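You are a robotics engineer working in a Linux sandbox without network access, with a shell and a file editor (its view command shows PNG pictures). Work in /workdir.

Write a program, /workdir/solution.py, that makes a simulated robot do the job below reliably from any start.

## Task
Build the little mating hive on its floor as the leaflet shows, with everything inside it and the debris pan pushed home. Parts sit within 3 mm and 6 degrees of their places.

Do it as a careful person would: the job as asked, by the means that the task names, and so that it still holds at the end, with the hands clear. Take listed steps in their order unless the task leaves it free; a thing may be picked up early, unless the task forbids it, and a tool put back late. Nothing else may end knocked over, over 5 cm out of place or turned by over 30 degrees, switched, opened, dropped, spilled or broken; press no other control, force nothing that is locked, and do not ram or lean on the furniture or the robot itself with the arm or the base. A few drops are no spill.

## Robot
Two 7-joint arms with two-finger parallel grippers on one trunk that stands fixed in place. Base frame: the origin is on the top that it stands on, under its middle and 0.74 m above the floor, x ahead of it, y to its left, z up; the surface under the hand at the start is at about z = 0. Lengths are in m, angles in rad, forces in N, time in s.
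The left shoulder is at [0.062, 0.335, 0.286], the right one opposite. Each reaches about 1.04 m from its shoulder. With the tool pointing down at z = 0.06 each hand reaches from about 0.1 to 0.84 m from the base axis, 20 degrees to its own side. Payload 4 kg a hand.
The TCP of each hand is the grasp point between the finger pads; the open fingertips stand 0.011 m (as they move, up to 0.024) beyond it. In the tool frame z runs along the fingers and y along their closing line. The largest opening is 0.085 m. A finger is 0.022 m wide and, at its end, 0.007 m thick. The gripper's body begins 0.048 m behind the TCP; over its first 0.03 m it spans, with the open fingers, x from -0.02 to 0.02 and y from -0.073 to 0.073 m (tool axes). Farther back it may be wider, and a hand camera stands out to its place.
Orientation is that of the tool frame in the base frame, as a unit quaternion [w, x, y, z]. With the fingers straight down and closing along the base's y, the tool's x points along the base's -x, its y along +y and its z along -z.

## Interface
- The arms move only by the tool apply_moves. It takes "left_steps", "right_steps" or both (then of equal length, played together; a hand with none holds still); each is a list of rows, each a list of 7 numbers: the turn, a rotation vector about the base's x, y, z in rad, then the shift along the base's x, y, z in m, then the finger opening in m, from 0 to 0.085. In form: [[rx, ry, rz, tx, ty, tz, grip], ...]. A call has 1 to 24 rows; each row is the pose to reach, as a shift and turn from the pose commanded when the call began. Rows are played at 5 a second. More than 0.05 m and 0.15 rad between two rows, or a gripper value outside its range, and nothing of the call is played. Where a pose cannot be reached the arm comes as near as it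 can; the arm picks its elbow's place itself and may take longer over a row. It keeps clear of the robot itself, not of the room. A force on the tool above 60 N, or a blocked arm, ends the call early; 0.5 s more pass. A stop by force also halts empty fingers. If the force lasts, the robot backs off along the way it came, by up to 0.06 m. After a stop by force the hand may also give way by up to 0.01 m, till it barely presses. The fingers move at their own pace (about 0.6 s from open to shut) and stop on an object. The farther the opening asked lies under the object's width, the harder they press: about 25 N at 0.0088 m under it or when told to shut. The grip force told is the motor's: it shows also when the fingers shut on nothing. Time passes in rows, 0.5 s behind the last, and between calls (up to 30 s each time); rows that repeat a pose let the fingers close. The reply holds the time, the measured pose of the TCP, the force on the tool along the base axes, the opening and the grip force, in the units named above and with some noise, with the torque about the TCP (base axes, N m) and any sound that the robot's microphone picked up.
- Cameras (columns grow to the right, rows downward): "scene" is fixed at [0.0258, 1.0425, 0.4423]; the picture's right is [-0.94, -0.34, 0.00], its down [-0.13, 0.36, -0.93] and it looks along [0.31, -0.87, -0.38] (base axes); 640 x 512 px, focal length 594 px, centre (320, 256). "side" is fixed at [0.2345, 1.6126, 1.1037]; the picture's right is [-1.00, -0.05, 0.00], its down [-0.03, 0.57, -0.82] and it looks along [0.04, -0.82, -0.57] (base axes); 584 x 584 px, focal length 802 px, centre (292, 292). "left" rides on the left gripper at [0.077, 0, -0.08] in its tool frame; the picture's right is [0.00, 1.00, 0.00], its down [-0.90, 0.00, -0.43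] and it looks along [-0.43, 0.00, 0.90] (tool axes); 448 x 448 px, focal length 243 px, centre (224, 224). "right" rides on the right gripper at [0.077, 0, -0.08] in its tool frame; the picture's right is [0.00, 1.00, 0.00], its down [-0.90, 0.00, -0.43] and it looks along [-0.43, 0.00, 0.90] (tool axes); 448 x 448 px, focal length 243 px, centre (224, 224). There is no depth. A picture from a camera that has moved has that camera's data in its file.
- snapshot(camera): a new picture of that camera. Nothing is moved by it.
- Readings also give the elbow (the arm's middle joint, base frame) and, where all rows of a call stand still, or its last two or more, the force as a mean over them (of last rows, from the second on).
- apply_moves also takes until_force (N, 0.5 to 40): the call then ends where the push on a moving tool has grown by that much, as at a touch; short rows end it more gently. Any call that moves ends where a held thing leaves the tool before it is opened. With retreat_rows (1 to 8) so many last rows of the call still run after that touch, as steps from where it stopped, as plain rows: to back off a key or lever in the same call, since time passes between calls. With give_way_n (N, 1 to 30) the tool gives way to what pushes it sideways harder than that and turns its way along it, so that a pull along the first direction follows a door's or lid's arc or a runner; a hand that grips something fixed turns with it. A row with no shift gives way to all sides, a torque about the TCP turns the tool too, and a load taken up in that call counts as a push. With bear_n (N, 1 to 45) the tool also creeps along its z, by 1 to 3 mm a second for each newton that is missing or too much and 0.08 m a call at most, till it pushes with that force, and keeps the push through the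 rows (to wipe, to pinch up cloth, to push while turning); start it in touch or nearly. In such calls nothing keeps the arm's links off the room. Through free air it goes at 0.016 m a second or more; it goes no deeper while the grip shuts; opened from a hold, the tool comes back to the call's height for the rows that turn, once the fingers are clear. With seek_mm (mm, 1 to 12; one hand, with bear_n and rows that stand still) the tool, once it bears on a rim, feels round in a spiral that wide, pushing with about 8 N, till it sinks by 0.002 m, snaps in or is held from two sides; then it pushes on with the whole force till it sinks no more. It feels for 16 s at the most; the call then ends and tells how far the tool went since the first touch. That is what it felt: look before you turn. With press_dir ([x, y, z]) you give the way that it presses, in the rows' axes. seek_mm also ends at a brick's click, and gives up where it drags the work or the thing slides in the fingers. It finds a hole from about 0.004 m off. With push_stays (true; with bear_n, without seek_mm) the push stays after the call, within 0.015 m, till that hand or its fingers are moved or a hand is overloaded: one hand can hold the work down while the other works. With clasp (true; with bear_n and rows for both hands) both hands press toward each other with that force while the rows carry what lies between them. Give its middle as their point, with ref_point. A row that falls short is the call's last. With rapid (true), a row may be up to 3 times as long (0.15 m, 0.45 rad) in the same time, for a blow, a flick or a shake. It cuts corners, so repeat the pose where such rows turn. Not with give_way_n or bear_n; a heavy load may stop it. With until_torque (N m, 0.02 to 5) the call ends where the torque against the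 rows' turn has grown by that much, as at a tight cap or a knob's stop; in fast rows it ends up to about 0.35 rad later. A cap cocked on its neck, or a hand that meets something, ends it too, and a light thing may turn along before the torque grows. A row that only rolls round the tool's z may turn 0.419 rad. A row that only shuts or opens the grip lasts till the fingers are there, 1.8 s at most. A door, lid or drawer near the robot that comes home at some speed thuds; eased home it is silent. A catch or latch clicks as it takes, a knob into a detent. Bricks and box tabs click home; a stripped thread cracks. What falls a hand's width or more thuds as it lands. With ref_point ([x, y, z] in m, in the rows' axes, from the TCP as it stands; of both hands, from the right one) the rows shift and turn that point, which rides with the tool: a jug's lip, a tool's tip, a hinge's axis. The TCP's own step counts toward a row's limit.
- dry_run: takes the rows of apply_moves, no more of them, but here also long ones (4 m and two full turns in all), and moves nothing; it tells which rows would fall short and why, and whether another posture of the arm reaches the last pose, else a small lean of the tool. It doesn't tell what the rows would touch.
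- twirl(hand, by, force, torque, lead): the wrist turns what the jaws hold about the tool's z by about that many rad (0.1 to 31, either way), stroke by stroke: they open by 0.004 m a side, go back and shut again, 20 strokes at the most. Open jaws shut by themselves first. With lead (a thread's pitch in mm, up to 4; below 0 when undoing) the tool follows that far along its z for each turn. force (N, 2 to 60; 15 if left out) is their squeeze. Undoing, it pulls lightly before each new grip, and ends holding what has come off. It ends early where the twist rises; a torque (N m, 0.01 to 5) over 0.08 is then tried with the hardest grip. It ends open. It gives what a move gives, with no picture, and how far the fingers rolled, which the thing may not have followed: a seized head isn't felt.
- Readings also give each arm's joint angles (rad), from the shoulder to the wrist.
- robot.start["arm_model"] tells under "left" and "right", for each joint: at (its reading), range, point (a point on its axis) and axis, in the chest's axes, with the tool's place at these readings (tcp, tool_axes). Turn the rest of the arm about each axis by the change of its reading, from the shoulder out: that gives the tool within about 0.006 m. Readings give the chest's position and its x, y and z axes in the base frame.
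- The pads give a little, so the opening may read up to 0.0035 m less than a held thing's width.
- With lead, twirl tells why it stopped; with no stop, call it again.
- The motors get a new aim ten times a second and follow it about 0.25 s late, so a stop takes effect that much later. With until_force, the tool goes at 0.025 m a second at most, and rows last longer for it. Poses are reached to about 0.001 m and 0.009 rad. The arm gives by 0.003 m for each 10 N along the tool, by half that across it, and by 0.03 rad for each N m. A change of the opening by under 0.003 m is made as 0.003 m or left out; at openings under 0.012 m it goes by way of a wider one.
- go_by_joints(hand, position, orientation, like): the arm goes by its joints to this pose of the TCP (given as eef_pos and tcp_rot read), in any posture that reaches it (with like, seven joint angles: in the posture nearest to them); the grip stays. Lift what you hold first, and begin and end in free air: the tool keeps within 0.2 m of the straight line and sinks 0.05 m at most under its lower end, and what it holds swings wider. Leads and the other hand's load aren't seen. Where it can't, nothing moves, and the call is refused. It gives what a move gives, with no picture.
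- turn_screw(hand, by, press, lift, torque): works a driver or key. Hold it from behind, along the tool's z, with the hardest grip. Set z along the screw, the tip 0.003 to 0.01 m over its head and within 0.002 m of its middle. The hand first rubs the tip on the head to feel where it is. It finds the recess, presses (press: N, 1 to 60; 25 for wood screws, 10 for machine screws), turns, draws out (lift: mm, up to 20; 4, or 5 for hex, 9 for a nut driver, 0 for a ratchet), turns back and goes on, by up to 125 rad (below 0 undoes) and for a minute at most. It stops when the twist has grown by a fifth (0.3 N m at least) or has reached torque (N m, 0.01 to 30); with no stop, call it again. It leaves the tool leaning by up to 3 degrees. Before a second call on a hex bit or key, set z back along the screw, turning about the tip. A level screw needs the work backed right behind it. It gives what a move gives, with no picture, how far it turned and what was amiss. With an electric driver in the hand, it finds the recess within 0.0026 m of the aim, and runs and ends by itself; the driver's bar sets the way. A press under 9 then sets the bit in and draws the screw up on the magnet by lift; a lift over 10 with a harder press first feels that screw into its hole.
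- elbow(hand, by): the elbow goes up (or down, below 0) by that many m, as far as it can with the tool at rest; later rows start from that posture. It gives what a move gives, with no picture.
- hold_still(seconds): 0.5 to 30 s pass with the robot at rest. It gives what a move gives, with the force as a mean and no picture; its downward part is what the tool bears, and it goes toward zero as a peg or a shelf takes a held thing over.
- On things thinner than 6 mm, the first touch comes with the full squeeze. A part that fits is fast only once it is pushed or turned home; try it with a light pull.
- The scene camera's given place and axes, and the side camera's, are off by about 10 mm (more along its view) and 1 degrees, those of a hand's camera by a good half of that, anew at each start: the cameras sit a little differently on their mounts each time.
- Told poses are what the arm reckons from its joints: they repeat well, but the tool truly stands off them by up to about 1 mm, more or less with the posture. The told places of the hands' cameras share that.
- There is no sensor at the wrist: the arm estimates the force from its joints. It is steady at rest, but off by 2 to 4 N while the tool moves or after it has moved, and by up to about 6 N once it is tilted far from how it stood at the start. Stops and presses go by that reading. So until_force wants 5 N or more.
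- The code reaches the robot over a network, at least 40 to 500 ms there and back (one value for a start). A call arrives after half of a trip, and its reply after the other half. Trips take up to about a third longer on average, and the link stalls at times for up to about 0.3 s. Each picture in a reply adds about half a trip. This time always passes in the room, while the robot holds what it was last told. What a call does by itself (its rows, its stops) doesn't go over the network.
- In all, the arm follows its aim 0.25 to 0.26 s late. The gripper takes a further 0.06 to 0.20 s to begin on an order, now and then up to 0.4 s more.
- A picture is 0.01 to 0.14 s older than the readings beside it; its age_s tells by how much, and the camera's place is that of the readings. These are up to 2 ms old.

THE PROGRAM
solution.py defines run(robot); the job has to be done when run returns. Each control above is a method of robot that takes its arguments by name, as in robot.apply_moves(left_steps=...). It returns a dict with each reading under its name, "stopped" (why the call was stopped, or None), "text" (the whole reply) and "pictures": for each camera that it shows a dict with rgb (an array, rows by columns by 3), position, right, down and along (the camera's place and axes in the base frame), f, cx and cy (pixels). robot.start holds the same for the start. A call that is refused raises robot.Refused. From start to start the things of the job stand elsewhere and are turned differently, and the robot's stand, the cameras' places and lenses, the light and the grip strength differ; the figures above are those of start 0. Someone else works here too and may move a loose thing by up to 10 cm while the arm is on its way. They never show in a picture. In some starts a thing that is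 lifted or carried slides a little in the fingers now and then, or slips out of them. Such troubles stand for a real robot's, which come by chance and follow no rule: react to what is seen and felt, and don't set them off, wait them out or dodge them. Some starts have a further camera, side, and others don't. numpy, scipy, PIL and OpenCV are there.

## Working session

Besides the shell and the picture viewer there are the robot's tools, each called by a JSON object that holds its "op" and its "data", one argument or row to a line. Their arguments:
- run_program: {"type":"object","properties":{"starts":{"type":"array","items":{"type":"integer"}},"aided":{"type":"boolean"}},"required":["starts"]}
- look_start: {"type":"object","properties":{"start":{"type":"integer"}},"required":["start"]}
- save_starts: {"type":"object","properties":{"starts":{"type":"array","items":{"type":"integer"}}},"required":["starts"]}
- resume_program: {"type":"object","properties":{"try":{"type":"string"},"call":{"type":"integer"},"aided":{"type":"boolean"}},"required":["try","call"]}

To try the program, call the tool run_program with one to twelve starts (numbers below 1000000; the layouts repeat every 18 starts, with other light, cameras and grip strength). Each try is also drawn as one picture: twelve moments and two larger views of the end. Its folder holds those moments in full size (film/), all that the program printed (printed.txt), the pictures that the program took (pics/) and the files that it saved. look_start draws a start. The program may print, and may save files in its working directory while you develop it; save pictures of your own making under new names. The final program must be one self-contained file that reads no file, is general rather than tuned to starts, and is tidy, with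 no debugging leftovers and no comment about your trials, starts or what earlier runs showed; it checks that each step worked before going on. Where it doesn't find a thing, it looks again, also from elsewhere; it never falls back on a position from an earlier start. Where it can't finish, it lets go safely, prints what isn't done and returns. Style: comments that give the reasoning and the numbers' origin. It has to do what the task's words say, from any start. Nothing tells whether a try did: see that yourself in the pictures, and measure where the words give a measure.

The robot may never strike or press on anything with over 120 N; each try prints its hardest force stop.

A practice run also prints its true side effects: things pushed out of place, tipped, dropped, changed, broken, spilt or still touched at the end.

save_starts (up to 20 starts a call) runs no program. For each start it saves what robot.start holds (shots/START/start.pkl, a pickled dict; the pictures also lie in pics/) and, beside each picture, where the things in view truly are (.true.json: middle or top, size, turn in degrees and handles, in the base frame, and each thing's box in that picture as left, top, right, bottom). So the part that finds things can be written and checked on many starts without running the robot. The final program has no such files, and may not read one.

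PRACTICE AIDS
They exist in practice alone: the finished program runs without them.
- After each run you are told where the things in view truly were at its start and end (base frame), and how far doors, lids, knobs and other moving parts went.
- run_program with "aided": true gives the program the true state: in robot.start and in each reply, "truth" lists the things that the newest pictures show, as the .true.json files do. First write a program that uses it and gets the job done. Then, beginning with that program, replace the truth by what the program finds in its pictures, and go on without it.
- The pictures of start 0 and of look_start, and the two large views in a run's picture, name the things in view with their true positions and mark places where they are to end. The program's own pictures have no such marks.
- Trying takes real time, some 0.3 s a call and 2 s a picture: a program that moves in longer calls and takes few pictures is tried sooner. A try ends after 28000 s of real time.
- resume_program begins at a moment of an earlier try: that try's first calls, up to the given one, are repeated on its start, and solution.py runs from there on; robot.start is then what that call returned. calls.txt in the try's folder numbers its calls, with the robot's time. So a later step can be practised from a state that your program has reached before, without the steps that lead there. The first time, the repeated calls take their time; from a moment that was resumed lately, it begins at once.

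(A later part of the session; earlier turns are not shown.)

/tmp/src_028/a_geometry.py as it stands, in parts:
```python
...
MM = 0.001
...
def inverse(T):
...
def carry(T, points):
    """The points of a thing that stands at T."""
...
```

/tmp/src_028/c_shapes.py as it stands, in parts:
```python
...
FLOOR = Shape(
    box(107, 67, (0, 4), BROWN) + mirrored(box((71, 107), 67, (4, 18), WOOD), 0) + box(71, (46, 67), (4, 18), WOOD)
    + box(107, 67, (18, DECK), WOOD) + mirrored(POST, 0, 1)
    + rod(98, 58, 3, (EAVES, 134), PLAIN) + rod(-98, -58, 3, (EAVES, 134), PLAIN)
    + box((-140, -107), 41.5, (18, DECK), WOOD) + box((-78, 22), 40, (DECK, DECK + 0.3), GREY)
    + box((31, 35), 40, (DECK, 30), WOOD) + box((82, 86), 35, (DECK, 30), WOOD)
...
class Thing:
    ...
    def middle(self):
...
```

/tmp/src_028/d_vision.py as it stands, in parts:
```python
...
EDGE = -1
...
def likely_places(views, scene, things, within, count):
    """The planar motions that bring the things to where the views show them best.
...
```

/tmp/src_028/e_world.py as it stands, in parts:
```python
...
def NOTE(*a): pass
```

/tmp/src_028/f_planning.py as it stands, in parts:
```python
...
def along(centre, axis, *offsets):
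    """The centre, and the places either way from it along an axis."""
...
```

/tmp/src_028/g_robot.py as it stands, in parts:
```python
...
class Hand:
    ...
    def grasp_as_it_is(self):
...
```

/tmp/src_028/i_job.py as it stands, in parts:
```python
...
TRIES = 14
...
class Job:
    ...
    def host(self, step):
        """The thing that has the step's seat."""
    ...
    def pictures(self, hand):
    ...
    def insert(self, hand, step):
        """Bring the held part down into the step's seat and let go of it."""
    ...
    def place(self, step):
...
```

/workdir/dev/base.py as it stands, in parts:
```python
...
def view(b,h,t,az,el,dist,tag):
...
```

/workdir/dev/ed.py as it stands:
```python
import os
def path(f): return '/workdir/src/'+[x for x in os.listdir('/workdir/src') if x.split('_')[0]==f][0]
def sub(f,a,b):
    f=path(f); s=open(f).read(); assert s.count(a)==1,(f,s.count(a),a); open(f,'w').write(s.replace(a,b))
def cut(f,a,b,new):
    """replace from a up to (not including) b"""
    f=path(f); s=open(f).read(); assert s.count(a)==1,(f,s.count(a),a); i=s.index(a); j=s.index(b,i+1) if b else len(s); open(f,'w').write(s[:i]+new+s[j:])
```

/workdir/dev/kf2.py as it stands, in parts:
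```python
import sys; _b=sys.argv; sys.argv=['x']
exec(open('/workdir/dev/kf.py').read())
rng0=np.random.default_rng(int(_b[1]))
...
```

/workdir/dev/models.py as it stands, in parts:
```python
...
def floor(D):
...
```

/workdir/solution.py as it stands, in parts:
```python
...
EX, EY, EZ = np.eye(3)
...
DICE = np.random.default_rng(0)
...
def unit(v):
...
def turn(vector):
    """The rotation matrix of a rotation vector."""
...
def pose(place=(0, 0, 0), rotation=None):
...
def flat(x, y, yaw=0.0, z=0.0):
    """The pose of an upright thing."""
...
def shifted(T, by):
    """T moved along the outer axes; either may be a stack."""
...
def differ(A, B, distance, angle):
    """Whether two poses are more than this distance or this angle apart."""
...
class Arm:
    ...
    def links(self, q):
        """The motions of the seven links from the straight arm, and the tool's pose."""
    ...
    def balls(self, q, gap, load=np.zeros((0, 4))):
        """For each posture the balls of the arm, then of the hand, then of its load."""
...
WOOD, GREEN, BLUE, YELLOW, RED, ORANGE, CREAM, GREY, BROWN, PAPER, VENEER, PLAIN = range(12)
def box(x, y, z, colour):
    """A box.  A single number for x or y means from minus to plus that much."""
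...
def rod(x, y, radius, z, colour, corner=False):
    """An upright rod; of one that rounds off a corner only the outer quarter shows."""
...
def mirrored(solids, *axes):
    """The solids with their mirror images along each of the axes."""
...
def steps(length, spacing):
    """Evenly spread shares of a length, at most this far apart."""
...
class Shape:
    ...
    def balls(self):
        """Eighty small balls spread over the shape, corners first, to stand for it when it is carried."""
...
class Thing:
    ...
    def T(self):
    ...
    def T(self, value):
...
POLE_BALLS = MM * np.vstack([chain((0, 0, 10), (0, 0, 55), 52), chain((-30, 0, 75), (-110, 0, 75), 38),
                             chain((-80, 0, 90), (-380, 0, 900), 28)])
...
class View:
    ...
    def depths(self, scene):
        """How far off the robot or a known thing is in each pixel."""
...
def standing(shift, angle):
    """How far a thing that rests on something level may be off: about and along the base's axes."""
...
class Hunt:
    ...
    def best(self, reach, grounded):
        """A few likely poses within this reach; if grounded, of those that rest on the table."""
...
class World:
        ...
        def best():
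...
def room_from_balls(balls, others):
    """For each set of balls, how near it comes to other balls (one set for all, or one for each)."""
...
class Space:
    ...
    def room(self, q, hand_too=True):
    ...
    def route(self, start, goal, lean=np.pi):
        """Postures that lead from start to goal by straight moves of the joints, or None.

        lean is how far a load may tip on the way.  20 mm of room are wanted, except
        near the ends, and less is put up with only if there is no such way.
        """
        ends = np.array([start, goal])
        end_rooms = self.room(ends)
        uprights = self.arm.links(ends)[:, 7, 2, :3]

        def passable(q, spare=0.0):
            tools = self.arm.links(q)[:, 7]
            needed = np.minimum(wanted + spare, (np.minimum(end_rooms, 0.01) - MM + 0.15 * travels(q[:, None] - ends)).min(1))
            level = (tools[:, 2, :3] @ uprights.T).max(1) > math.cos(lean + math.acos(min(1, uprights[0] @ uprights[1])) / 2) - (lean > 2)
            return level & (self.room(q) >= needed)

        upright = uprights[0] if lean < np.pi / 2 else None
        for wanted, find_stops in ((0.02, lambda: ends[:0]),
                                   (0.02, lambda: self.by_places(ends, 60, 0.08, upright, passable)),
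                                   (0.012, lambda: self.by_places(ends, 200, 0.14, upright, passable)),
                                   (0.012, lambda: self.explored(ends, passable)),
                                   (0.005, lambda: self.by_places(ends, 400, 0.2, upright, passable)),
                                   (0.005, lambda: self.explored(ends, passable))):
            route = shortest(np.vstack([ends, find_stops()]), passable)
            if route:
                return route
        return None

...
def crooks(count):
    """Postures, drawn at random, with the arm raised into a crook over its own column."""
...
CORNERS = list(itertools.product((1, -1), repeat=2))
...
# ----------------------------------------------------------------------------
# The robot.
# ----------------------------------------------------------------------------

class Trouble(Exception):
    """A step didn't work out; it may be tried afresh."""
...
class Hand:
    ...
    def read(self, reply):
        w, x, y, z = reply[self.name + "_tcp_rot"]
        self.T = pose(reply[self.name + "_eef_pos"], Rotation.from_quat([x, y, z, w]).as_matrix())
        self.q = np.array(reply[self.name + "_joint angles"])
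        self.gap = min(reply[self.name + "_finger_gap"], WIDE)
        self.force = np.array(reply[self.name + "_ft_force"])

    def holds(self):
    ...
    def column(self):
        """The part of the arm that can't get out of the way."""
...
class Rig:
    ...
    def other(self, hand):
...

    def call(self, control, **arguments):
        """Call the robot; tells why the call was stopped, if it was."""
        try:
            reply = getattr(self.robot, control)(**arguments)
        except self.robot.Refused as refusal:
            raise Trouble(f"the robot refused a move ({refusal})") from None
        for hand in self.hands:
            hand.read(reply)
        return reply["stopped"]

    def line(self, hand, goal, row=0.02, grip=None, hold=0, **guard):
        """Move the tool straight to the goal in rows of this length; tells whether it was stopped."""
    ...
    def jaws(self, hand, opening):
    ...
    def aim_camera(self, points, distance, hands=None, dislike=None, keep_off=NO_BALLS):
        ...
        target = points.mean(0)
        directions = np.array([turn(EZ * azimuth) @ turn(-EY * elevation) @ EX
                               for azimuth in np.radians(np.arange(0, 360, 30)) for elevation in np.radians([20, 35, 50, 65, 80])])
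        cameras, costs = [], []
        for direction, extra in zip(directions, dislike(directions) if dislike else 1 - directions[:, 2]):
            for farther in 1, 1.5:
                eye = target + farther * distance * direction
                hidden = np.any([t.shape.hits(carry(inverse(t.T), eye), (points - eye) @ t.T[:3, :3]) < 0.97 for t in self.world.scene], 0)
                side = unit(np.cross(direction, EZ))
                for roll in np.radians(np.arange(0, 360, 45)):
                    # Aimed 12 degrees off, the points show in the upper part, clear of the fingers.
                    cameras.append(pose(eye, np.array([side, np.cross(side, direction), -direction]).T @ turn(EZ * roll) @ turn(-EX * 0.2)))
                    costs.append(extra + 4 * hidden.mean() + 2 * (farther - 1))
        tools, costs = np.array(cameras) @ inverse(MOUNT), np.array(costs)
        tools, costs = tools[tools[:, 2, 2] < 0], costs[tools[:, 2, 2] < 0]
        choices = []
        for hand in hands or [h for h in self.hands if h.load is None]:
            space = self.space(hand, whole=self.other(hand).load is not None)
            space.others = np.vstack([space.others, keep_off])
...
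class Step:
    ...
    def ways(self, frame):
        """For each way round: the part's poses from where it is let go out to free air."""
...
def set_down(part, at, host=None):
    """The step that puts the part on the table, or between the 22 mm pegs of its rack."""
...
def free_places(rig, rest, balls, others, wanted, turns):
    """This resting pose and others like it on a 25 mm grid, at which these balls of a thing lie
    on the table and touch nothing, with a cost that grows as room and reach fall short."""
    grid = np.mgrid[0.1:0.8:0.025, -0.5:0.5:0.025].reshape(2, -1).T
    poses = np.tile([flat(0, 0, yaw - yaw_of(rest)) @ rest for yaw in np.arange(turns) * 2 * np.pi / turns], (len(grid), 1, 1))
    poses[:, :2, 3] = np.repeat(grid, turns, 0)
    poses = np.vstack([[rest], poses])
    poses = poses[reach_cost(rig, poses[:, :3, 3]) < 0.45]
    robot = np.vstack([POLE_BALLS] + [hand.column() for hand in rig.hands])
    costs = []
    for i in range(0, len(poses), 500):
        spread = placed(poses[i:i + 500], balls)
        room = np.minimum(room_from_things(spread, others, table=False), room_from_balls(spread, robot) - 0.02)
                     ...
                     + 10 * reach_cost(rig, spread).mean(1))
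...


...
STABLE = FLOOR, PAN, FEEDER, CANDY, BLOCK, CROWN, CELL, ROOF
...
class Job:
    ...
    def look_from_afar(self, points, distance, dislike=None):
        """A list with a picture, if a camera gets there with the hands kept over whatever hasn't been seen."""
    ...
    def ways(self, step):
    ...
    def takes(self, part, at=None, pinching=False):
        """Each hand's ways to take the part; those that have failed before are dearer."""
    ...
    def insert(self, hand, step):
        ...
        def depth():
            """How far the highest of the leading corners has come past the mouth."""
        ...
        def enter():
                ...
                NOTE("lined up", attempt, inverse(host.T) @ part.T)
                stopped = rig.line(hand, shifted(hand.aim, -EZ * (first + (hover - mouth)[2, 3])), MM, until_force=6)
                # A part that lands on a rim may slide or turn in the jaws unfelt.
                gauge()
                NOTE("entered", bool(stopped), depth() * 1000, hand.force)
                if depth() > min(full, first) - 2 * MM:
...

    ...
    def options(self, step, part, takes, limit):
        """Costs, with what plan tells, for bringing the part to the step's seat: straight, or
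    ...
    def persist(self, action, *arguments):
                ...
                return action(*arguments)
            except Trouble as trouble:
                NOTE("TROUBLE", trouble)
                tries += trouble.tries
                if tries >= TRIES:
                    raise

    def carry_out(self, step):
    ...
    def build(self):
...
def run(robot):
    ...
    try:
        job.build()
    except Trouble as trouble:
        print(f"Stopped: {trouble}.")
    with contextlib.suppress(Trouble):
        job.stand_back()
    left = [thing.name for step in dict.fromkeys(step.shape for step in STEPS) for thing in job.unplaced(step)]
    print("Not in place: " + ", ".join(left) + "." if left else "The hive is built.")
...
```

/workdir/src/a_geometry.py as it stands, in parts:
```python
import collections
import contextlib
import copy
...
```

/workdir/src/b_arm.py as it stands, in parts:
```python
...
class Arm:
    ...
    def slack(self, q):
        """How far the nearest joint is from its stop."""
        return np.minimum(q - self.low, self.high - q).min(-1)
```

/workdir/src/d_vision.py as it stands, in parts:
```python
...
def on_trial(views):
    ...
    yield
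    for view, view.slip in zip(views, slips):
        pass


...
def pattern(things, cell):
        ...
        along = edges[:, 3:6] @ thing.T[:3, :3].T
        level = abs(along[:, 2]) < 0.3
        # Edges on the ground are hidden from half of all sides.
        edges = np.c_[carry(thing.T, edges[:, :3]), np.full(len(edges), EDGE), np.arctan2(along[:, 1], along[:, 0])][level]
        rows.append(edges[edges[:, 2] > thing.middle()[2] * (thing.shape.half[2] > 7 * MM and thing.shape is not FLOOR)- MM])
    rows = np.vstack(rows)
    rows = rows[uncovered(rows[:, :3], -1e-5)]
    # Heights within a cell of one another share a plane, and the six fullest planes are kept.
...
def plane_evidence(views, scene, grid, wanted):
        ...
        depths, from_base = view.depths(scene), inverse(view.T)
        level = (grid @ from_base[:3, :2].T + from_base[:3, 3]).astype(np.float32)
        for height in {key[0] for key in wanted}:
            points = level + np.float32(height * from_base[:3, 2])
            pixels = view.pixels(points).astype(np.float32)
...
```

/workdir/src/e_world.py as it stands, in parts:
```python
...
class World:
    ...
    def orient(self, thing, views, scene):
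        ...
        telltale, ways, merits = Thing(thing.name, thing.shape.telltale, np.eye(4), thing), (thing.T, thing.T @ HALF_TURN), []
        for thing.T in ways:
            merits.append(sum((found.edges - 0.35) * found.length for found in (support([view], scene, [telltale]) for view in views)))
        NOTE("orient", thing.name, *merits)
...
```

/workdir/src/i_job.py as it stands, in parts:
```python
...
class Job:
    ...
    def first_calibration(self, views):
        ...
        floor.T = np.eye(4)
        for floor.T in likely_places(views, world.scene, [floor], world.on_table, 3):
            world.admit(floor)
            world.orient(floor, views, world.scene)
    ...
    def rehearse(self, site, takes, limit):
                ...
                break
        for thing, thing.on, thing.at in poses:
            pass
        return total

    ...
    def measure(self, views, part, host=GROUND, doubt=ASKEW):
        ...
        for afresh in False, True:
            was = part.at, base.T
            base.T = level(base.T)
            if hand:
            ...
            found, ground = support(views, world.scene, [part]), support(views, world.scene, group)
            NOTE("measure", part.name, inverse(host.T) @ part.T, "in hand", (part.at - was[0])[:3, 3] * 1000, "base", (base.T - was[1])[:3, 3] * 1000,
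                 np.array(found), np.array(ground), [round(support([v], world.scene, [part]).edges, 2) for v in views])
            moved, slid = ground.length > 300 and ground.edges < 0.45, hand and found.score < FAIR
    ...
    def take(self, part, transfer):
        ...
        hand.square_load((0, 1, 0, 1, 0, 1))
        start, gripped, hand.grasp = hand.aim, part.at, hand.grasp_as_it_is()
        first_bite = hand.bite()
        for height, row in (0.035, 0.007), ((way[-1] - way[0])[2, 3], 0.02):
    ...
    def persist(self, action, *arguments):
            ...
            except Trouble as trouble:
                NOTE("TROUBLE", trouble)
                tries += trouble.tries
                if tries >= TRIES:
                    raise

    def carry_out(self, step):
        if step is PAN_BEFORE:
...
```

```bash
cd /workdir; cat > /tmp/e1.py <<'EOF'
import sys; sys.path.insert(0,'/workdir/dev')
from ed import *
sub('a', "import collections\n", '''"""Builds the mating hive on its floor, in the leaflet's order, with the two hands' cameras.

Every thing is known as a few coloured boxes.  After a look round, the things are found by their
patterns, and their poses are fitted to the edges in the pictures.  The floor is moved if the
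hive can't be built where it stands.  Each part is then looked at again on the way down to it,
measured in the jaws, lined up over its seat while the other hand's camera watches from the side,
lowered with a force stop, and checked in its place.  A step that fails is tried afresh: what has
been moved or has fallen is looked for, and taken up as it lies.
"""
import collections
''')
sub('b', "        return np.minimum(q - self.low, self.high - q).min(-1)\n\n", "        return np.minimum(q - self.low, self.high - q).min(-1)\n")
sub('d', "    for view, view.slip in zip(views, slips):\n        pass\n", "    for view, slip in zip(views, slips):\n        view.slip = slip\n")
sub('d', "        rows.append(edges[edges[:, 2] > thing.middle()[2] * (thing.shape.half[2] > 7 * MM and thing.shape is not FLOOR)- MM])\n",
 "        tall = thing.shape.half[2] > 7 * MM and thing.shape is not FLOOR\n        rows.append(edges[edges[:, 2] > thing.middle()[2] * tall - MM])\n")
sub('d', """        level = abs(along[:, 2]) < 0.3
        # Edges on the ground are hidden from half of all sides.
        edges = np.c_[carry(thing.T, edges[:, :3]), np.full(len(edges), EDGE), np.arctan2(along[:, 1], along[:, 0])][level]
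""", """        edges = np.c_[carry(thing.T, edges[:, :3]), np.full(len(edges), EDGE), np.arctan2(along[:, 1], along[:, 0])]
        edges = edges[abs(along[:, 2]) < 0.3]
        # The lower edges of a tall thing are hidden from half of all sides.
""")
sub('d', """        level = (grid @ from_base[:3, :2].T + from_base[:3, 3]).astype(np.float32)
        for height in {key[0] for key in wanted}:
            points = level + np""", """        ground = (grid @ from_base[:3, :2].T + from_base[:3, 3]).astype(np.float32)
        for height in {key[0] for key in wanted}:
            points = ground + np""")
sub('e', """        for thing.T in ways:
            merits""", """        for way in ways:
            thing.T = way
            merits""")
sub('i', """        for floor.T in likely_places(views, world.scene, [floor], world.on_table, 3):
""", """        for place in likely_places(views, world.scene, [floor], world.on_table, 3):
            floor.T = place
""")
sub('i', """        for thing, thing.on, thing.at in poses:
            pass
""", """        for thing, carrier, at in poses:
            thing.on, thing.at = carrier, at
""")
sub('i', "            was = part.at, base.T\n", "            was = part.at, base.T  # NOTE\n")
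sub('i', "        start, gripped, hand.grasp = hand.aim, part.at, hand.grasp_as_it_is()\n", "        start, hand.grasp = hand.aim, hand.grasp_as_it_is()\n        gripped = part.at  # NOTE\n")
sub('i', """            NOTE("measure", part.name, inverse(host.T) @ part.T, "in hand", (part.at - was[0])[:3, 3] * 1000, "base", (base.T - was[1])[:3, 3] * 1000,
                 np.array(found)""", """            NOTE("measure", part.name, inverse(host.T) @ part.T, "in hand", (part.at - was[0])[:3, 3] * 1000, "base", (base.T - was[1])[:3, 3] * 1000, np.array(found)""")
sub('i', """                NOTE("TROUBLE", trouble)
                tries += trouble.tries
                if tries >= TRIES:
                    raise
""", """                NOTE("TROUBLE", trouble)
                tries += trouble.tries
                if tries >= TRIES:
                    raise
                print(f"Trying again: {trouble}.")
""")
EOF
python3 /tmp/e1.py; awk 'length($0) > 136 && $0 !~ /NOTE/ {print FILENAME": "FNR": "$0}' src/*.py
```

```text
src/b_arm.py: 40:         shoulder, elbow, wrist = (np.array([points[j - 1, 0], points[j - 1, 1] / 2 + points[j + 1, 1] / 2, points[j, 2]]) for j in (1, 3, 5))
src/c_shapes.py: 145:                     found.append([[*(middle + half * [*out, 2 * s - 1]), *EZ, 0, 0, 0, -len(found)] for s in steps(2 * half[2], 1.5 * MM)])
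src/c_shapes.py: 197: LINING = Shape(box(22.5, 45, (0, 2), ORANGE) + mirrored(box((20.5, 22.5), 45, (2, 80), ORANGE), 0) + mirrored(box(20.5, (43, 45), (2, 80), ORANGE), 1))
src/c_shapes.py: 210: CELL = Shape(rod(0, 0, 10.8, (31, 43), RED) + rod(0, 0, 6, (21, 31), RED) + rod(0, 0, 4.5, (5, 21), PLAIN) + rod(0, 0, 2, (0, 5), PLAIN), turns=24)
src/dd_hunt.py: 24:             votes = [np.minimum(view.likeness(colour) * own - 0.4, most) * (view.depths([t for t in scene if colour in t.shape.colours]) == 9)
src/dd_hunt.py: 61:         """The poses, turned about the middle and shifted so that the ends move by about these sizes; if grounded, along the table only."""
src/dd_hunt.py: 72:         spots = self.was[:3, 3] * [1, 1, 0] + DICE.uniform([-reach, -reach, 0], [reach, reach, 2 * shape.radius if grounded else 0.16], (200000, 3))
src/e_world.py: 171:         options += [fitted(shape.rested(T), standing(3 * MM, 0.05), 1.15) for _, T, _ in options if not differ(shape.rested(T), T, 8 * MM, 0.2)]
src/e_world.py: 222:         places = [flat(x * MM, y * MM, yaw, 2 * MM) for x in np.arange(-5, 5.1, 0.5) for y in np.arange(-7.5, 7.6, 0.5) for yaw in np.arange(-2, 3) * 0.03]
src/e_world.py: 224:         inside, outside = (placed(to_camera, np.c_[rim[:, :3] + side * MM * unit(rim[:, 6:9] * [1, 1, 0]), rim[:, 9]])[..., :3] for side in (1, -1))
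src/f_planning.py: 106:             level = (tools[:, 2, :3] @ uprights.T).max(1) > math.cos(lean + math.acos(min(1, uprights[0] @ uprights[1])) / 2) - (lean > 2)
src/f_planning.py: 142:             aims = np.vstack([nodes[targets], crooks(count // 3), nodes[DICE.choice(own, count // 3)] + DICE.normal(0, 0.3, (count // 3, 7))])
src/f_planning.py: 246:     FLOOR: sum((grasps([(94.5 * a, 58 * b, 108)], EX, 25, [17]) + grasps([(98 * a, 54.5 * b, 108)], EY, 25, [17], 0.5) for a, b in CORNERS), []),
src/f_planning.py: 296:         tips = DICE.uniform(low, high, (count, 3)) + DICE.uniform(0, 12 * MM, (count, 1)) * z + DICE.uniform(-9 * MM, 9 * MM, (count, 1)) * x
src/g_robot.py: 98:             rows = [[*turn_of(T[:3, :3] @ hand.aim[:3, :3].T).tolist(), *(T - hand.aim)[:3, 3].tolist(), hand.grip] for T in way[i:i + 24]]
src/g_robot.py: 151:             stopped = self.call("go_by_joints", hand=hand.name, position=places[-1].tolist(), orientation=[w, x, y, z], like=goal.tolist())
src/g_robot.py: 233:                 hidden = np.any([t.shape.hits(carry(inverse(t.T), eye), (points - eye) @ t.T[:3, :3]) < 0.97 for t in self.world.scene], 0)
src/g_robot.py: 237:                     cameras.append(pose(eye, np.array([side, np.cross(side, direction), -direction]).T @ turn(EZ * roll) @ turn(-EX * 0.2)))
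src/h_transfer.py: 210:         costs += 2 * (T[:, 2, 2] + 0.4).clip(0) + (0.3 - (T[:, :3, 2] * outward).sum(1)).clip(0) + 40 * abs(np.cross(lever, T[:, :3, 1])[:, 2])
src/i_job.py: 115:             spots = spots[room_from_balls(np.c_[spots, 0 * spots[:, 0]][:, None], np.vstack([POLE_BALLS] + [h.column() for h in rig.hands])) > 0.01]
src/i_job.py: 505:         view = rig.look(carry(feeder.T, CANDY.balls[:8, :3]), 0.2, None, lambda ways: 30 * (1 - ways[:, 2]) + 10 * abs(ways @ feeder.T[:3, 0]))
src/i_job.py: 518:             if rig.line(hand, start @ grasp.tool, until_force=6) or not rig.line(hand, shifted(hand.aim, -8 * MM * EZ), 0.5 * MM, until_force=5):
src/i_job.py: 694:                 second = first and best_transfer(rig, part, self.ways(step or set_down(part, spot)), self.takes(part, spot, lying_down > 0))
src/i_job.py: 711:                     best = min([best, *self.options(step, part, self.takes(part, pinching=pinching), best[0])], key=lambda option: option[0])
src/i_job.py: 743:         for other in [thing for thing in world.scene if thing.shape in STABLE and thing.on is None and thing not in (wanted, self.floor)]:
src/i_job.py: 809:                 filled = any(other.shape is part.shape and not differ(other.T, at, 0.01, np.pi) for other in self.world.scene if other is not part)
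src/i_job.py: 830:             views += self.look_from_afar(place + square, 0.32, lambda ways: 3 * ((ways @ sights.T).clip(0) ** 4).sum(1) + 2 * abs(ways[:, 2] - 0.8))
```

```bash
cd /workdir; cat src/*.py > /tmp/before.py; cat > /tmp/e2.py <<'EOF'
import sys; sys.path.insert(0,'/workdir/dev')
from ed import *
def brk(f, before, after, indent):
    sub(f, before + " " + after, before + "\n" + " " * indent + after)
brk('b', "points[j, 2]])", "for j in (1, 3, 5))", 34)
brk('c', "*EZ, 0, 0, 0, -len(found)]", "for s in steps(2 * half[2], 1.5 * MM)])", 34)
brk('c', "mirrored(box((20.5, 22.5), 45, (2, 80), ORANGE), 0)", "+ mirrored(box(20.5, (43, 45)", 15)
brk('c', "rod(0, 0, 6, (21, 31), RED)", "+ rod(0, 0, 4.5", 13)
brk('dd', "own - 0.4, most)", "* (view.depths(", 21)
sub('dd', '''"""The poses, turned about the middle and shifted so that the ends move by about these sizes; if grounded, along the table only."""''',
 '''"""The poses, turned and shifted so that the ends move by about these sizes; if grounded, along the table only."""''')
sub('dd', "        spots = self.was[:3, 3] * [1, 1, 0] + DICE.uniform([-reach, -reach, 0], [reach, reach, 2 * shape.radius if grounded else 0.16], (200000, 3))",
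 "        highest = 2 * shape.radius if grounded else 0.16\n        spots = self.was[:3, 3] * [1, 1, 0] + DICE.uniform([-reach, -reach, 0], [reach, reach, highest], (200000, 3))")
brk('e', "standing(3 * MM, 0.05), 1.15)", "for _, T, _ in options if", 20)
brk('e', "[flat(x * MM, y * MM, yaw, 2 * MM)", "for x in np.arange(-5", 18)
brk('e', "rim[:, 9]])[..., :3]", "for side in (1, -1))", 27)
sub('f', """            level = (tools[:, 2, :3] @ uprights.T).max(1) > math.cos(lean + math.acos(min(1, uprights[0] @ uprights[1])) / 2) - (lean > 2)
            return level & (self.room(q) >= needed)
""", """            return ((tools[:, 2, :3] @ uprights.T).max(1) > least_cosine) & (self.room(q) >= needed)
""")
sub('f', """        uprights = self.arm.links(ends)[:, 7, 2, :3]
""", """        uprights = self.arm.links(ends)[:, 7, 2, :3]
        least_cosine = -np.inf if lean > 2 else math.cos(lean + math.acos(np.clip(uprights[0] @ uprights[1], -1, 1)) / 2)
""")
brk('f', "crooks(count // 3),", "nodes[DICE.choice(own", 30)
brk('f', "[17], 0.5)", "for a, b in CORNERS), []),", 16)
sub('f', "        tips = DICE.uniform(low, high, (count, 3)) + DICE.uniform(0, 12 * MM, (count, 1)) * z + DICE.uniform(-9 * MM, 9 * MM, (count, 1)) * x",
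 "        tips = (DICE.uniform(low, high, (count, 3)) + DICE.uniform(0, 12 * MM, (count, 1)) * z\n                + DICE.uniform(-9 * MM, 9 * MM, (count, 1)) * x)")
brk('g', "hand.grip]", "for T in way[i:i + 24]]", 20)
brk('g', "position=places[-1].tolist(),", "orientation=[w, x, y, z]", 32)
brk('g', "t.T[:3, :3]) < 0.97", "for t in self.world.scene], 0)", 33)
sub('g', """                side = unit(np.cross(direction, EZ))
""", """                side = unit(np.cross(direction, EZ))
                facing = np.array([side, np.cross(side, direction), -direction]).T
""")
sub('g', "pose(eye, np.array([side, np.cross(side, direction), -direction]).T @ turn(EZ * roll)", "pose(eye, facing @ turn(EZ * roll)")
sub('h', "        costs += 2 * (T[:, 2, 2] + 0.4).clip(0) + (0.3 - (T[:, :3, 2] * outward).sum(1)).clip(0) + 40 * abs(np.cross(lever, T[:, :3, 1])[:, 2])",
 "        costs += (2 * (T[:, 2, 2] + 0.4).clip(0) + (0.3 - (T[:, :3, 2] * outward).sum(1)).clip(0)\n                  + 40 * abs(np.cross(lever, T[:, :3, 1])[:, 2]))")
sub('i', "            spots = spots[room_from_balls(np.c_[spots, 0 * spots[:, 0]][:, None], np.vstack([POLE_BALLS] + [h.column() for h in rig.hands])) > 0.01]",
 "            spots = spots[room_from_balls(np.c_[spots, 0 * spots[:, 0]][:, None], rig.fixed_balls()) > 0.01]")
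sub('h', """    robot = np.vstack([POLE_BALLS] + [hand.column() for hand in rig.hands])
    costs = []
""", """    robot, costs = rig.fixed_balls(), []
""")
sub('g', """    def call(self, control, **arguments):
""", '''    def fixed_balls(self):
        """The parts of the robot that always stand on the table."""
        return np.vstack([POLE_BALLS] + [hand.column() for hand in self.hands])

    def call(self, control, **arguments):
''')
brk('i', "CANDY.balls[:8, :3]), 0.2, None,", "lambda ways: 30", 24)
sub('i', "            if rig.line(hand, start @ grasp.tool, until_force=6) or not rig.line(hand, shifted(hand.aim, -8 * MM * EZ), 0.5 * MM, until_force=5):",
 "            if (rig.line(hand, start @ grasp.tool, until_force=6)\n                    or not rig.line(hand, shifted(hand.aim, -8 * MM * EZ), 0.5 * MM, until_force=5)):")
brk('i', "self.ways(step or set_down(part, spot)),", "self.takes(part, spot, lying_down > 0))", 49)
sub('i', "                    best = min([best, *self.options(step, part, self.takes(part, pinching=pinching), best[0])], key=lambda option: option[0])",
 "                    options = self.options(step, part, self.takes(part, pinching=pinching), best[0])\n                    best = min([best, *options], key=lambda option: option[0])")
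sub('i', "        for other in [thing for thing in world.scene if thing.shape in STABLE and thing.on is None and thing not in (wanted, self.floor)]:",
 "        loose = [thing for thing in world.scene if thing.shape in STABLE and thing.on is None]\n        for other in [thing for thing in loose if thing not in (wanted, self.floor)]:")
brk('i', "not differ(other.T, at, 0.01, np.pi)", "for other in self.world.scene if other is not part)", 29)
brk('i', "self.look_from_afar(place + square, 0.32,", "lambda ways: 3 *", 41)
sub('g', """# The robot.
# ----------------------------------------------------------------------------

""", """# The robot.
# ----------------------------------------------------------------------------
""")
EOF
python3 /tmp/e2.py
cat > dev/final.py <<'EOF'
"""solution.py = the sources without the development notes."""
import glob, re, ast, builtins
parts = []
for f in sorted(glob.glob('/workdir/src/*.py')):
    lines = [l for l in open(f).read().split('\n') if not re.match(r'\s*NOTE\(|def NOTE', l) and not l.endswith('# NOTE')]
    parts.append('\n'.join(lines).strip('\n'))
text = '\n\n\n'.join(parts) + '\n'
assert 'NOTE' not in text
tree = ast.parse(text)
open('/workdir/solution.py', 'w').write(text)
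# crude lint: names that are never read, and names that are never bound
stores = {}
for n in ast.walk(tree):
    if isinstance(n, (ast.FunctionDef, ast.ClassDef)): stores[n.name] = n.lineno
    elif isinstance(n, ast.Name) and isinstance(n.ctx, ast.Store): stores[n.id] = n.lineno
    elif isinstance(n, ast.Attribute) and isinstance(n.ctx, ast.Store): stores[n.attr] = n.lineno
    elif isinstance(n, ast.arg): stores[n.arg] = n.lineno
    elif isinstance(n, ast.alias): stores[n.asname or n.name] = 0
    elif isinstance(n, ast.ExceptHandler) and n.name: stores[n.name] = n.lineno
loads = {n.id for n in ast.walk(tree) if isinstance(n, ast.Name) and isinstance(n.ctx, ast.Load)}
attrs = {n.attr for n in ast.walk(tree) if isinstance(n, ast.Attribute) and isinstance(n.ctx, ast.Load)}
print('unused:', {k: v for k, v in stores.items() if k not in loads | attrs})
print('unbound:', loads - set(stores) - set(dir(builtins)))
for fn in ast.walk(tree):
    if isinstance(fn, ast.FunctionDef):
        st = {n.id for n in ast.walk(fn) if isinstance(n, ast.Name) and isinstance(n.ctx, ast.Store)} | {a.arg for a in fn.args.args}
        ld = {n.id for n in ast.walk(fn) if isinstance(n, ast.Name) and isinstance(n.ctx, ast.Load)}
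        if st - ld - {'_', 'self'}: print('unused local in', fn.name, st - ld - {'_', 'self'})
print(text.count('\n'), 'lines')
EOF
python3 dev/final.py; python3 -c "
import time; t=time.time()
import solution; print(time.time()-t)"
```

```text
unused: {'__init__': 2253, '_': 2110, 'force': 1730, 'entrance_wall': 1174, 'end_wall': 1174, 'excluder': 1177}
unbound: set()
unused local in insert {'stopped'}
unused local in enter {'stopped'}
3125 lines
1.7268741130828857
```

```bash
cd /workdir; cat > /tmp/e3.py <<'EOF'
import sys; sys.path.insert(0,'/workdir/dev')
from ed import *
sub('g', '''        self.force = np.array(reply[self.name + "_ft_force"])\n''', '''        self.force = np.array(reply[self.name + "_ft_force"])  # NOTE\n''')
sub('i', "                stopped = rig.line(hand, shifted(hand.aim, -EZ * (first", "                rig.line(hand, shifted(hand.aim, -EZ * (first")
sub('i', '''NOTE("entered", bool(stopped), depth()''', '''NOTE("entered", depth()''')
sub('i', '''            except Trouble as trouble:
                NOTE("TROUBLE", trouble)
                tries += trouble.tries
                if tries >= TRIES:
                    raise
''', '''            # A fit to pictures that show next to nothing may end in a ValueError; new pictures cure that too.
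            except (Trouble, ValueError) as trouble:
                NOTE("TROUBLE", trouble, "" if isinstance(trouble, Trouble) else traceback.format_exc())
                tries += getattr(trouble, "tries", 1)
                if tries >= TRIES:
                    raise Trouble(trouble) from None
''')
sub('i', '''    try:
        job.build()
    except Trouble as trouble:
        print(f"Stopped: {trouble}.")
''', '''    try:
        job.build()
    except Exception as trouble:
        # Whatever has gone wrong, nothing is left in the jaws.
        print(f"Stopped: {trouble}.")
''')
EOF
python3 /tmp/e3.py; python3 dev/final.py; pkill -f kf2.py; tail -50 solution.py
```

```text
unused: {'__init__': 2252, '_': 2109, 'entrance_wall': 1174, 'end_wall': 1174, 'excluder': 1177}
unbound: set()
3126 lines
            # A fit to pictures that show next to nothing may end in a ValueError; new pictures cure that too.
            except (Trouble, ValueError) as trouble:
                tries += getattr(trouble, "tries", 1)
                if tries >= TRIES:
                    raise Trouble(trouble) from None
                print(f"Trying again: {trouble}.")

    def carry_out(self, step):
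        if step is PAN_BEFORE:
            return self.persist(self.place_pan)
        self.persist(self.place, step)
        if step is CANDY_IN:
            try:
                self.persist(self.centre_candy)
            except Trouble as trouble:
                # That is no reason to leave the rest unbuilt.
                print(f"The candy may lie over 3 mm aside in the feeder: {trouble}.")

    def build(self):
        self.persist(self.survey)
        for step in STEPS:
            self.carry_out(step)

    def stand_back(self):
        """Put down what is still held, and draw the arms up out of the way."""
        rig, hand = self.rig, self.holder()
        if hand and hand.holds():
            with contextlib.suppress(Trouble):
                self.put_aside(hand)
        if hand and hand.load:
            # With nowhere to take it, the part is lowered till it rests.
            if hand.holds():
                rig.line(hand, shifted(hand.aim, -EZ * hand.aim[2, 3]), until_force=6)
            self.let_go(hand, hand.grasp.width + 12 * MM, None)
        for hand in rig.hands:
            if self.floor in self.world.scene:
                rig.park(hand, np.array([[*self.floor.middle(), 0.25]]))


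def run(robot):
    job = Job(robot)
    try:
        job.build()
    except Exception as trouble:
        # Whatever has gone wrong, nothing is left in the jaws.
        print(f"Stopped: {trouble}.")
    with contextlib.suppress(Trouble):
        job.stand_back()
    left = [thing.name for step in dict.fromkeys(step.shape for step in STEPS) for thing in job.unplaced(step)]
    print("Not in place: " + ", ".join(left) + "." if left else "The hive is built.")
```

{"op": "run_program", "data": {
  "starts": [116,118,110,114,121,125],
  "aided": false
}}

```text
start 116: the program ran to its end; ended at 1760 s after 817 calls; force stops 0; side effects: none; picture: runs/029_start116/film.png
truly, at the start (base frame, m): hive floor middle [0.26, -0.338, 0.067], turned -158.0 degrees; debris pan middle [0.487, -0.3, 0.014], turned -90.0 degrees; notched side wall middle [0.187, -0.028, 0.058], turned -98.0 degrees; notched side wall middle [0.231, -0.034, 0.058], turned -98.0 degrees; entrance wall middle [0.1, -0.015, 0.058], turned -98.0 degrees; end wall middle [0.144, -0.021, 0.058], turned -98.0 degrees; wax frame middle [0.315, -0.586, 0.051], turned -83.0 degrees; wax frame middle [0.31, -0.54, 0.051], turned -83.0 degrees; wax frame middle [0.305, -0.495, 0.051], turned -83.0 degrees; queen excluder middle [0.321, -0.632, 0.057], turned -83.0 degrees; feeder middle [0.447, -0.553, 0.04], turned -27.0 degrees; bee candy middle [0.116, -0.662, 0.017], turned -138.0 degrees; crown board middle [0.464, 0.088, 0.011], turned 99.0 degrees; queen cell middle [0.292, -0.117, 0.022], turned 110.0 degrees; entrance block middle [0.296, 0.207, 0.012], turned 86.0 degrees; hive roof middle [0.303, -0.809, 0.029], turned -76.0 degrees
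truly, at the end (base frame, m): hive floor middle [0.304, -0.292, 0.067], turned 105.0 degrees; debris pan middle [0.322, -0.271, 0.018], turned 105.0 degrees; notched side wall middle [0.356, -0.26, 0.076], turned 105.0 degrees; notched side wall middle [0.244, -0.291, 0.076], turned 105.0 degrees; entrance wall middle [0.326, -0.37, 0.076], turned 15.0 degrees; end wall middle [0.273, -0.182, 0.076], turned -165.0 degrees; wax frame middle [0.318, -0.34, 0.082], turned 105.0 degrees; wax frame middle [0.309, -0.308, 0.082], turned -75.0 degrees; wax frame middle [0.299, -0.276, 0.082], turned -74.0 degrees; queen excluder middle [0.294, -0.253, 0.076], turned -74.0 degrees; feeder middle [0.285, -0.219, 0.066], turned -74.0 degrees; bee candy middle [0.284, -0.218, 0.047], turned -75.0 degrees; crown board middle [0.3, -0.276, 0.137], turned 105.0 degrees; queen cell middle [0.313, -0.323, 0.124], turned 100.0 degrees; entrance block middle [0.329, -0.382, 0.038], turned 105.0 degrees; hive roof middle [0.3, -0.275, 0.147], turned -75.0 degrees
The hive is built.

start 118: the program ran to its end; ended at 2436 s after 1179 calls; force stops 0; side effects: none; picture: runs/029_start118/film.png
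truly, at the start (base frame, m): hive floor middle [0.236, 0.016, 0.067], turned -141.0 degrees; debris pan middle [0.487, 0.04, 0.014], turned 3.0 degrees; notched side wall middle [0.277, 0.282, 0.058], turned -91.0 degrees; notched side wall middle [0.321, 0.281, 0.058], turned -91.0 degrees; entrance wall middle [0.189, 0.283, 0.058], turned -91.0 degrees; end wall middle [0.233, 0.282, 0.058], turned -91.0 degrees; wax frame middle [0.197, -0.307, 0.051], turned -85.0 degrees; wax frame middle [0.193, -0.261, 0.051], turned -85.0 degrees; wax frame middle [0.189, -0.215, 0.051], turned -85.0 degrees; queen excluder middle [0.201, -0.353, 0.057], turned -85.0 degrees; feeder middle [0.382, -0.182, 0.04], turned 114.0 degrees; bee candy middle [0.067, -0.564, 0.017], turned -166.0 degrees; crown board middle [0.322, 0.558, 0.011], turned -8.0 degrees; queen cell middle [0.034, 0.425, 0.022], turned 92.0 degrees; entrance block middle [0.402, 0.349, 0.012], turned -89.0 degrees; hive roof middle [0.469, -0.485, 0.029], turned 65.0 degrees
truly, at the end (base frame, m): hive floor middle [0.169, -0.069, 0.067], turned 119.0 degrees; debris pan middle [0.274, 0.01, 0.016], turned 119.0 degrees; notched side wall middle [0.212, -0.026, 0.076], turned 119.0 degrees; notched side wall middle [0.11, -0.083, 0.076], turned 119.0 degrees; entrance wall middle [0.209, -0.14, 0.076], turned 29.0 degrees; end wall middle [0.113, 0.031, 0.076], turned -151.0 degrees; wax frame middle [0.193, -0.113, 0.082], turned -61.0 degrees; wax frame middle [0.177, -0.084, 0.082], turned -61.0 degrees; wax frame middle [0.161, -0.055, 0.082], turned -60.0 degrees; feeder middle [0.134, -0.005, 0.066], turned -61.0 degrees; bee candy middle [0.136, -0.007, 0.047], turned 119.0 degrees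; crown board middle [0.161, -0.055, 0.137], turned 119.0 degrees; queen cell middle [0.185, -0.098, 0.124], turned 153.0 degrees; entrance block middle [0.215, -0.151, 0.038], turned -61.0 degrees; hive roof middle [0.16, -0.054, 0.147], turned 119.0 degrees
Trying again: the debris pan isn't where it was let go.
Trying again: the debris pan didn't come up.
Trying again: the debris pan isn't seen in the jaws.
Trying again: the way for the debris pan has to be planned anew.
Trying again: the way for the debris pan has to be planned anew.
Trying again: the way for the debris pan has to be planned anew.
Trying again: the way for the debris pan has to be planned anew.
Trying again: the debris pan met something on its way.
Trying again: the debris pan missed its slot.
Trying again: the candy isn't where it was let go.
Trying again: the candy lay 2.2 mm off the feeder's middle.
Trying again: the roof didn't come up.
The hive is built.

start 110: the program ran to its end; ended at 1499 s after 829 calls; force stops 0; side effects: none; picture: runs/029_start110/film.png
truly, at the start (base frame, m): hive floor middle [0.217, 0.03, 0.067], turned 172.0 degrees; debris pan middle [0.433, 0.214, 0.014], turned -5.0 degrees; notched side wall middle [0.262, 0.276, 0.058], turned -94.0 degrees; notched side wall middle [0.305, 0.272, 0.058], turned -94.0 degrees; entrance wall middle [0.174, 0.282, 0.058], turned -94.0 degrees; end wall middle [0.218, 0.279, 0.058], turned -94.0 degrees; wax frame middle [0.261, -0.216, 0.051], turned -78.0 degrees; wax frame middle [0.251, -0.171, 0.051], turned -78.0 degrees; wax frame middle [0.241, -0.126, 0.051], turned -78.0 degrees; queen excluder middle [0.271, -0.261, 0.057], turned -78.0 degrees; feeder middle [0.195, -0.509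, 0.04], turned -108.0 degrees; bee candy middle [0.261, -0.407, 0.017], turned 70.0 degrees; crown board middle [0.372, 0.547, 0.011], turned -42.0 degrees; queen cell middle [0.435, 0.392, 0.022], turned 7.0 degrees; entrance block middle [0.051, 0.443, 0.012], turned -59.0 degrees; hive roof middle [0.472, -0.459, 0.029], turned 96.0 degrees
truly, at the end (base frame, m): hive floor middle [0.363, -0.012, 0.067], turned 150.0 degrees; debris pan middle [0.359, 0.016, 0.018], turned 150.0 degrees; notched side wall middle [0.32, -0.054, 0.076], turned 150.0 degrees; notched side wall middle [0.378, 0.047, 0.076], turned 150.0 degrees; entrance wall middle [0.434, -0.053, 0.076], turned -120.0 degrees; end wall middle [0.264, 0.045, 0.076], turned -120.0 degrees; wax frame middle [0.406, -0.037, 0.082], turned -30.0 degrees; wax frame middle [0.378, -0.02, 0.082], turned -30.0 degrees; wax frame middle [0.349, -0.004, 0.082], turned -30.0 degrees; queen excluder middle [0.328, 0.007, 0.076], turned -30.0 degrees; feeder middle [0.3, 0.026, 0.066], turned 150.0 degrees; bee candy middle [0.301, 0.026, 0.047], turned 151.0 degrees; crown board middle [0.349, -0.004, 0.137], turned 150.0 degrees; queen cell middle [0.392, -0.028, 0.124], turned -24.0 degrees; entrance block middle [0.444, -0.058, 0.038], turned 150.0 degrees; hive roof middle [0.349, -0.005, 0.147], turned 150.0 degrees
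The hive is built.

start 114: the program ran to its end; ended at 1899 s after 878 calls; force stops 0; side effects: none; picture: runs/029_start114/film.png
truly, at the start (base frame, m): hive floor middle [0.126, 0.176, 0.067], turned 171.0 degrees; debris pan middle [0.454, 0.246, 0.014], turned -19.0 degrees; notched side wall middle [0.293, 0.452, 0.058], turned -86.0 degrees; notched side wall middle [0.337, 0.455, 0.058], turned -86.0 degrees; entrance wall middle [0.205, 0.446, 0.058], turned -86.0 degrees; end wall middle [0.249, 0.449, 0.058], turned -86.0 degrees; wax frame middle [0.159, -0.077, 0.051], turned -91.0 degrees; wax frame middle [0.159, -0.031, 0.051], turned -91.0 degrees; wax frame middle [0.16, 0.015, 0.051], turned -91.0 degrees; queen excluder middle [0.158, -0.123, 0.057], turned -91.0 degrees; feeder middle [0.065, -0.205, 0.04], turned 83.0 degrees; bee candy middle [0.328, -0.125, 0.017], turned 13.0 degrees; crown board middle [0.345, 0.712, 0.011], turned 87.0 degrees; queen cell middle [0.521, 0.475, 0.022], turned -80.0 degrees; entrance block middle [0.088, 0.724, 0.012], turned 46.0 degrees; hive roof middle [0.437, -0.274, 0.029], turned 177.0 degrees
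truly, at the end (base frame, m): hive floor middle [0.393, 0.024, 0.067], turned -180.0 degrees; debris pan middle [0.377, 0.046, 0.018], turned -180.0 degrees; notched side wall middle [0.376, 0.081, 0.076], turned -180.0 degrees; notched side wall middle [0.377, -0.035, 0.076], turned -180.0 degrees; entrance wall middle [0.475, 0.025, 0.076], turned 90.0 degrees; end wall middle [0.279, 0.023, 0.076], turned 90.0 degrees; wax frame middle [0.41, 0.024, 0.082], turned -179.0 degrees; wax frame middle [0.443, 0.024, 0.082], turned -180.0 degrees; wax frame middle [0.377, 0.024, 0.082], turned -180.0 degrees; queen excluder middle [0.353, 0.023, 0.076], turned -180.0 degrees; feeder middle [0.318, 0.024, 0.066], turned 180.0 degrees; crown board middle [0.377, 0.024, 0.137], turned -180.0 degrees; queen cell middle [0.426, 0.024, 0.124], turned -147.0 degrees; entrance block middle [0.487, 0.025, 0.038], turned 0.0 degrees; hive roof middle [0.376, 0.024, 0.147], turned 0.0 degrees
Trying again: the excluder sticks.
The hive is built.

start 121: the program ran to its end; ended at 1469 s after 819 calls; force stops 0; side effects: none; picture: runs/029_start121/film.png
truly, at the start (base frame, m): hive floor middle [0.206, -0.236, 0.067], turned 90.0 degrees; debris pan middle [0.412, -0.239, 0.014], turned -88.0 degrees; notched side wall middle [0.2, 0.026, 0.058], turned -85.0 degrees; notched side wall middle [0.244, 0.03, 0.058], turned -85.0 degrees; entrance wall middle [0.113, 0.018, 0.058], turned -85.0 degrees; end wall middle [0.157, 0.022, 0.058], turned -85.0 degrees; wax frame middle [0.254, -0.491, 0.051], turned -92.0 degrees; wax frame middle [0.256, -0.445, 0.051], turned -92.0 degrees; wax frame middle [0.258, -0.399, 0.051], turned -92.0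 degrees; queen excluder middle [0.252, -0.537, 0.057], turned -92.0 degrees; feeder middle [-0.002, -0.522, 0.04], turned -152.0 degrees; bee candy middle [0.183, -0.744, 0.017], turned 134.0 degrees; crown board middle [0.256, 0.287, 0.011], turned -94.0 degrees; queen cell middle [0.392, -0.094, 0.022], turned -116.0 degrees; entrance block middle [0.131, 0.236, 0.012], turned -29.0 degrees; hive roof middle [0.457, -0.718, 0.029], turned 49.0 degrees
truly, at the end (base frame, m): hive floor middle [0.441, 0.024, 0.067], turned -180.0 degrees; debris pan middle [0.425, 0.046, 0.018], turned -180.0 degrees; notched side wall middle [0.425, 0.082, 0.076], turned -180.0 degrees; notched side wall middle [0.425, -0.034, 0.076], turned -180.0 degrees; entrance wall middle [0.523, 0.024, 0.076], turned -90.0 degrees; end wall middle [0.327, 0.023, 0.076], turned -90.0 degrees; wax frame middle [0.426, 0.024, 0.082], turned 0.0 degrees; wax frame middle [0.458, 0.024, 0.082], turned 0.0 degrees; wax frame middle [0.491, 0.024, 0.082], turned 0.0 degrees; queen excluder middle [0.401, 0.024, 0.076], turned -180.0 degrees; feeder middle [0.367, 0.023, 0.066], turned -180.0 degrees; bee candy middle [0.367, 0.023, 0.047], turned 2.0 degrees; crown board middle [0.425, 0.024, 0.137], turned -180.0 degrees; queen cell middle [0.475, 0.024, 0.124], turned 180.0 degrees; entrance block middle [0.535, 0.025, 0.038], turned 0.0 degrees; hive roof middle [0.425, 0.025, 0.147], turned -179.0 degrees
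The hive is built.

start 125: the program ran to its end; ended at 1609 s after 804 calls; force stops 0; side effects: none; picture: runs/029_start125/film.png
truly, at the start (base frame, m): hive floor middle [0.253, 0.039, 0.067], turned 72.0 degrees; debris pan middle [0.491, 0.179, 0.014], turned 172.0 degrees; notched side wall middle [0.276, 0.292, 0.058], turned -89.0 degrees; notched side wall middle [0.32, 0.293, 0.058], turned -89.0 degrees; entrance wall middle [0.188, 0.291, 0.058], turned -89.0 degrees; end wall middle [0.232, 0.292, 0.058], turned -89.0 degrees; wax frame middle [0.296, -0.261, 0.051], turned -89.0 degrees; wax frame middle [0.295, -0.215, 0.051], turned -89.0 degrees; wax frame middle [0.294, -0.169, 0.051], turned -89.0 degrees; queen excluder middle [0.296, -0.307, 0.057], turned -89.0 degrees; feeder middle [0.113, -0.487, 0.04], turned -133.0 degrees; bee candy middle [0.217, -0.549, 0.017], turned -34.0 degrees; crown board middle [0.491, 0.392, 0.011], turned 91.0 degrees; queen cell middle [0.333, 0.519, 0.022], turned -154.0 degrees; entrance block middle [0.186, 0.52, 0.012], turned 24.0 degrees; hive roof middle [0.468, -0.509, 0.029], turned -106.0 degrees
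truly, at the end (base frame, m): hive floor middle [0.252, 0.039, 0.067], turned 72.0 degrees; debris pan middle [0.279, 0.048, 0.018], turned 72.0 degrees; notched side wall middle [0.202, 0.072, 0.076], turned 72.0 degrees; notched side wall middle [0.312, 0.037, 0.076], turned 72.0 degrees; entrance wall middle [0.227, -0.039, 0.076], turned -18.0 degrees; end wall middle [0.288, 0.148, 0.076], turned -18.0 degrees; wax frame middle [0.237, -0.009, 0.082], turned -108.0 degrees; wax frame middle [0.247, 0.024, 0.082], turned -108.0 degrees; wax frame middle [0.258, 0.055, 0.082], turned 72.0 degrees; queen excluder middle [0.265, 0.078, 0.076], turned 72.0 degrees; feeder middle [0.274, 0.109, 0.066], turned 72.0 degrees; bee candy middle [0.273, 0.107, 0.047], turned 72.0 degrees; crown board middle [0.257, 0.055, 0.137], turned 72.0 degrees; queen cell middle [0.242, 0.007, 0.124], turned 37.0 degrees; entrance block middle [0.223, -0.051, 0.038], turned -108.0 degrees; hive roof middle [0.257, 0.054, 0.147], turned -108.0 degrees
The hive is built.
```

```bash
cd /workdir; ls runs/029_start118; ls runs/029_start118/pics | wc -l; sed -n 1,330p runs/029_start118/calls.txt | cut -c1-150 | grep -n -E "snapshot|stop" | head -120
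```

```text
calls.txt
film
film.png
pics
printed.txt
solution.py
532
7:7 13.6 s snapshot
10:10 20.1 s snapshot
13:13 26.7 s snapshot
16:16 33.3 s snapshot
19:19 35.4 s snapshot
22:22 41.9 s snapshot
25:25 48.5 s snapshot
28:28 55.0 s snapshot
31:31 89.2 s snapshot
34:34 101.2 s snapshot
38:38 114.5 s snapshot
41:41 125.9 s snapshot
46:46 166.5 s snapshot
49:49 172.9 s snapshot
55:55 182.1 s snapshot
61:61 205.2 s snapshot
63:63 206.4 s snapshot
71:71 218.4 s snapshot
76:76 223.7 s snapshot
79:79 230.1 s snapshot
85:85 240.0 s snapshot
87:87 241.3 s snapshot
98:98 254.8 s snapshot
100:100 256.0 s snapshot
108:108 272.4 s snapshot
110:110 273.6 s snapshot
119:119 293.1 s snapshot
121:121 294.4 s snapshot
125:125 301.2 s snapshot
129:129 312.3 s snapshot
132:132 317.5 s snapshot
135:135 335.9 s snapshot
138:138 342.8 s snapshot
143:143 366.8 s snapshot
146:146 373.1 s snapshot
157:157 390.2 s snapshot
164:164 403.6 s snapshot
170:170 421.0 s snapshot
173:173 446.8 s snapshot
176:176 454.0 s snapshot
182:182 491.8 s snapshot
185:185 498.1 s snapshot
191:191 506.7 s snapshot
196:196 519.9 s snapshot
198:198 521.1 s snapshot
206:206 557.8 s snapshot
214:214 588.3 s snapshot
216:216 589.5 s snapshot
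221:221 609.1 s snapshot
224:224 616.7 s snapshot
234:234 635.8 s snapshot
237:237 640.9 s snapshot
240:240 648.5 s snapshot
243:243 669.6 s snapshot
247:247 679.4 s snapshot
254:254 720.7 s snapshot
257:257 727.1 s snapshot
263:263 736.0 s snapshot
267:267 746.3 s snapshot
275:275 762.0 s snapshot
281:281 770.0 s snapshot
284:284 776.3 s snapshot
290:290 784.8 s snapshot
295:295 794.4 s snapshot
297:297 795.6 s snapshot
305:305 808.7 s snapshot
310:310 822.4 s snapshot
313:313 828.8 s snapshot
318:318 841.6 s snapshot
320:320 842.9 s snapshot
```

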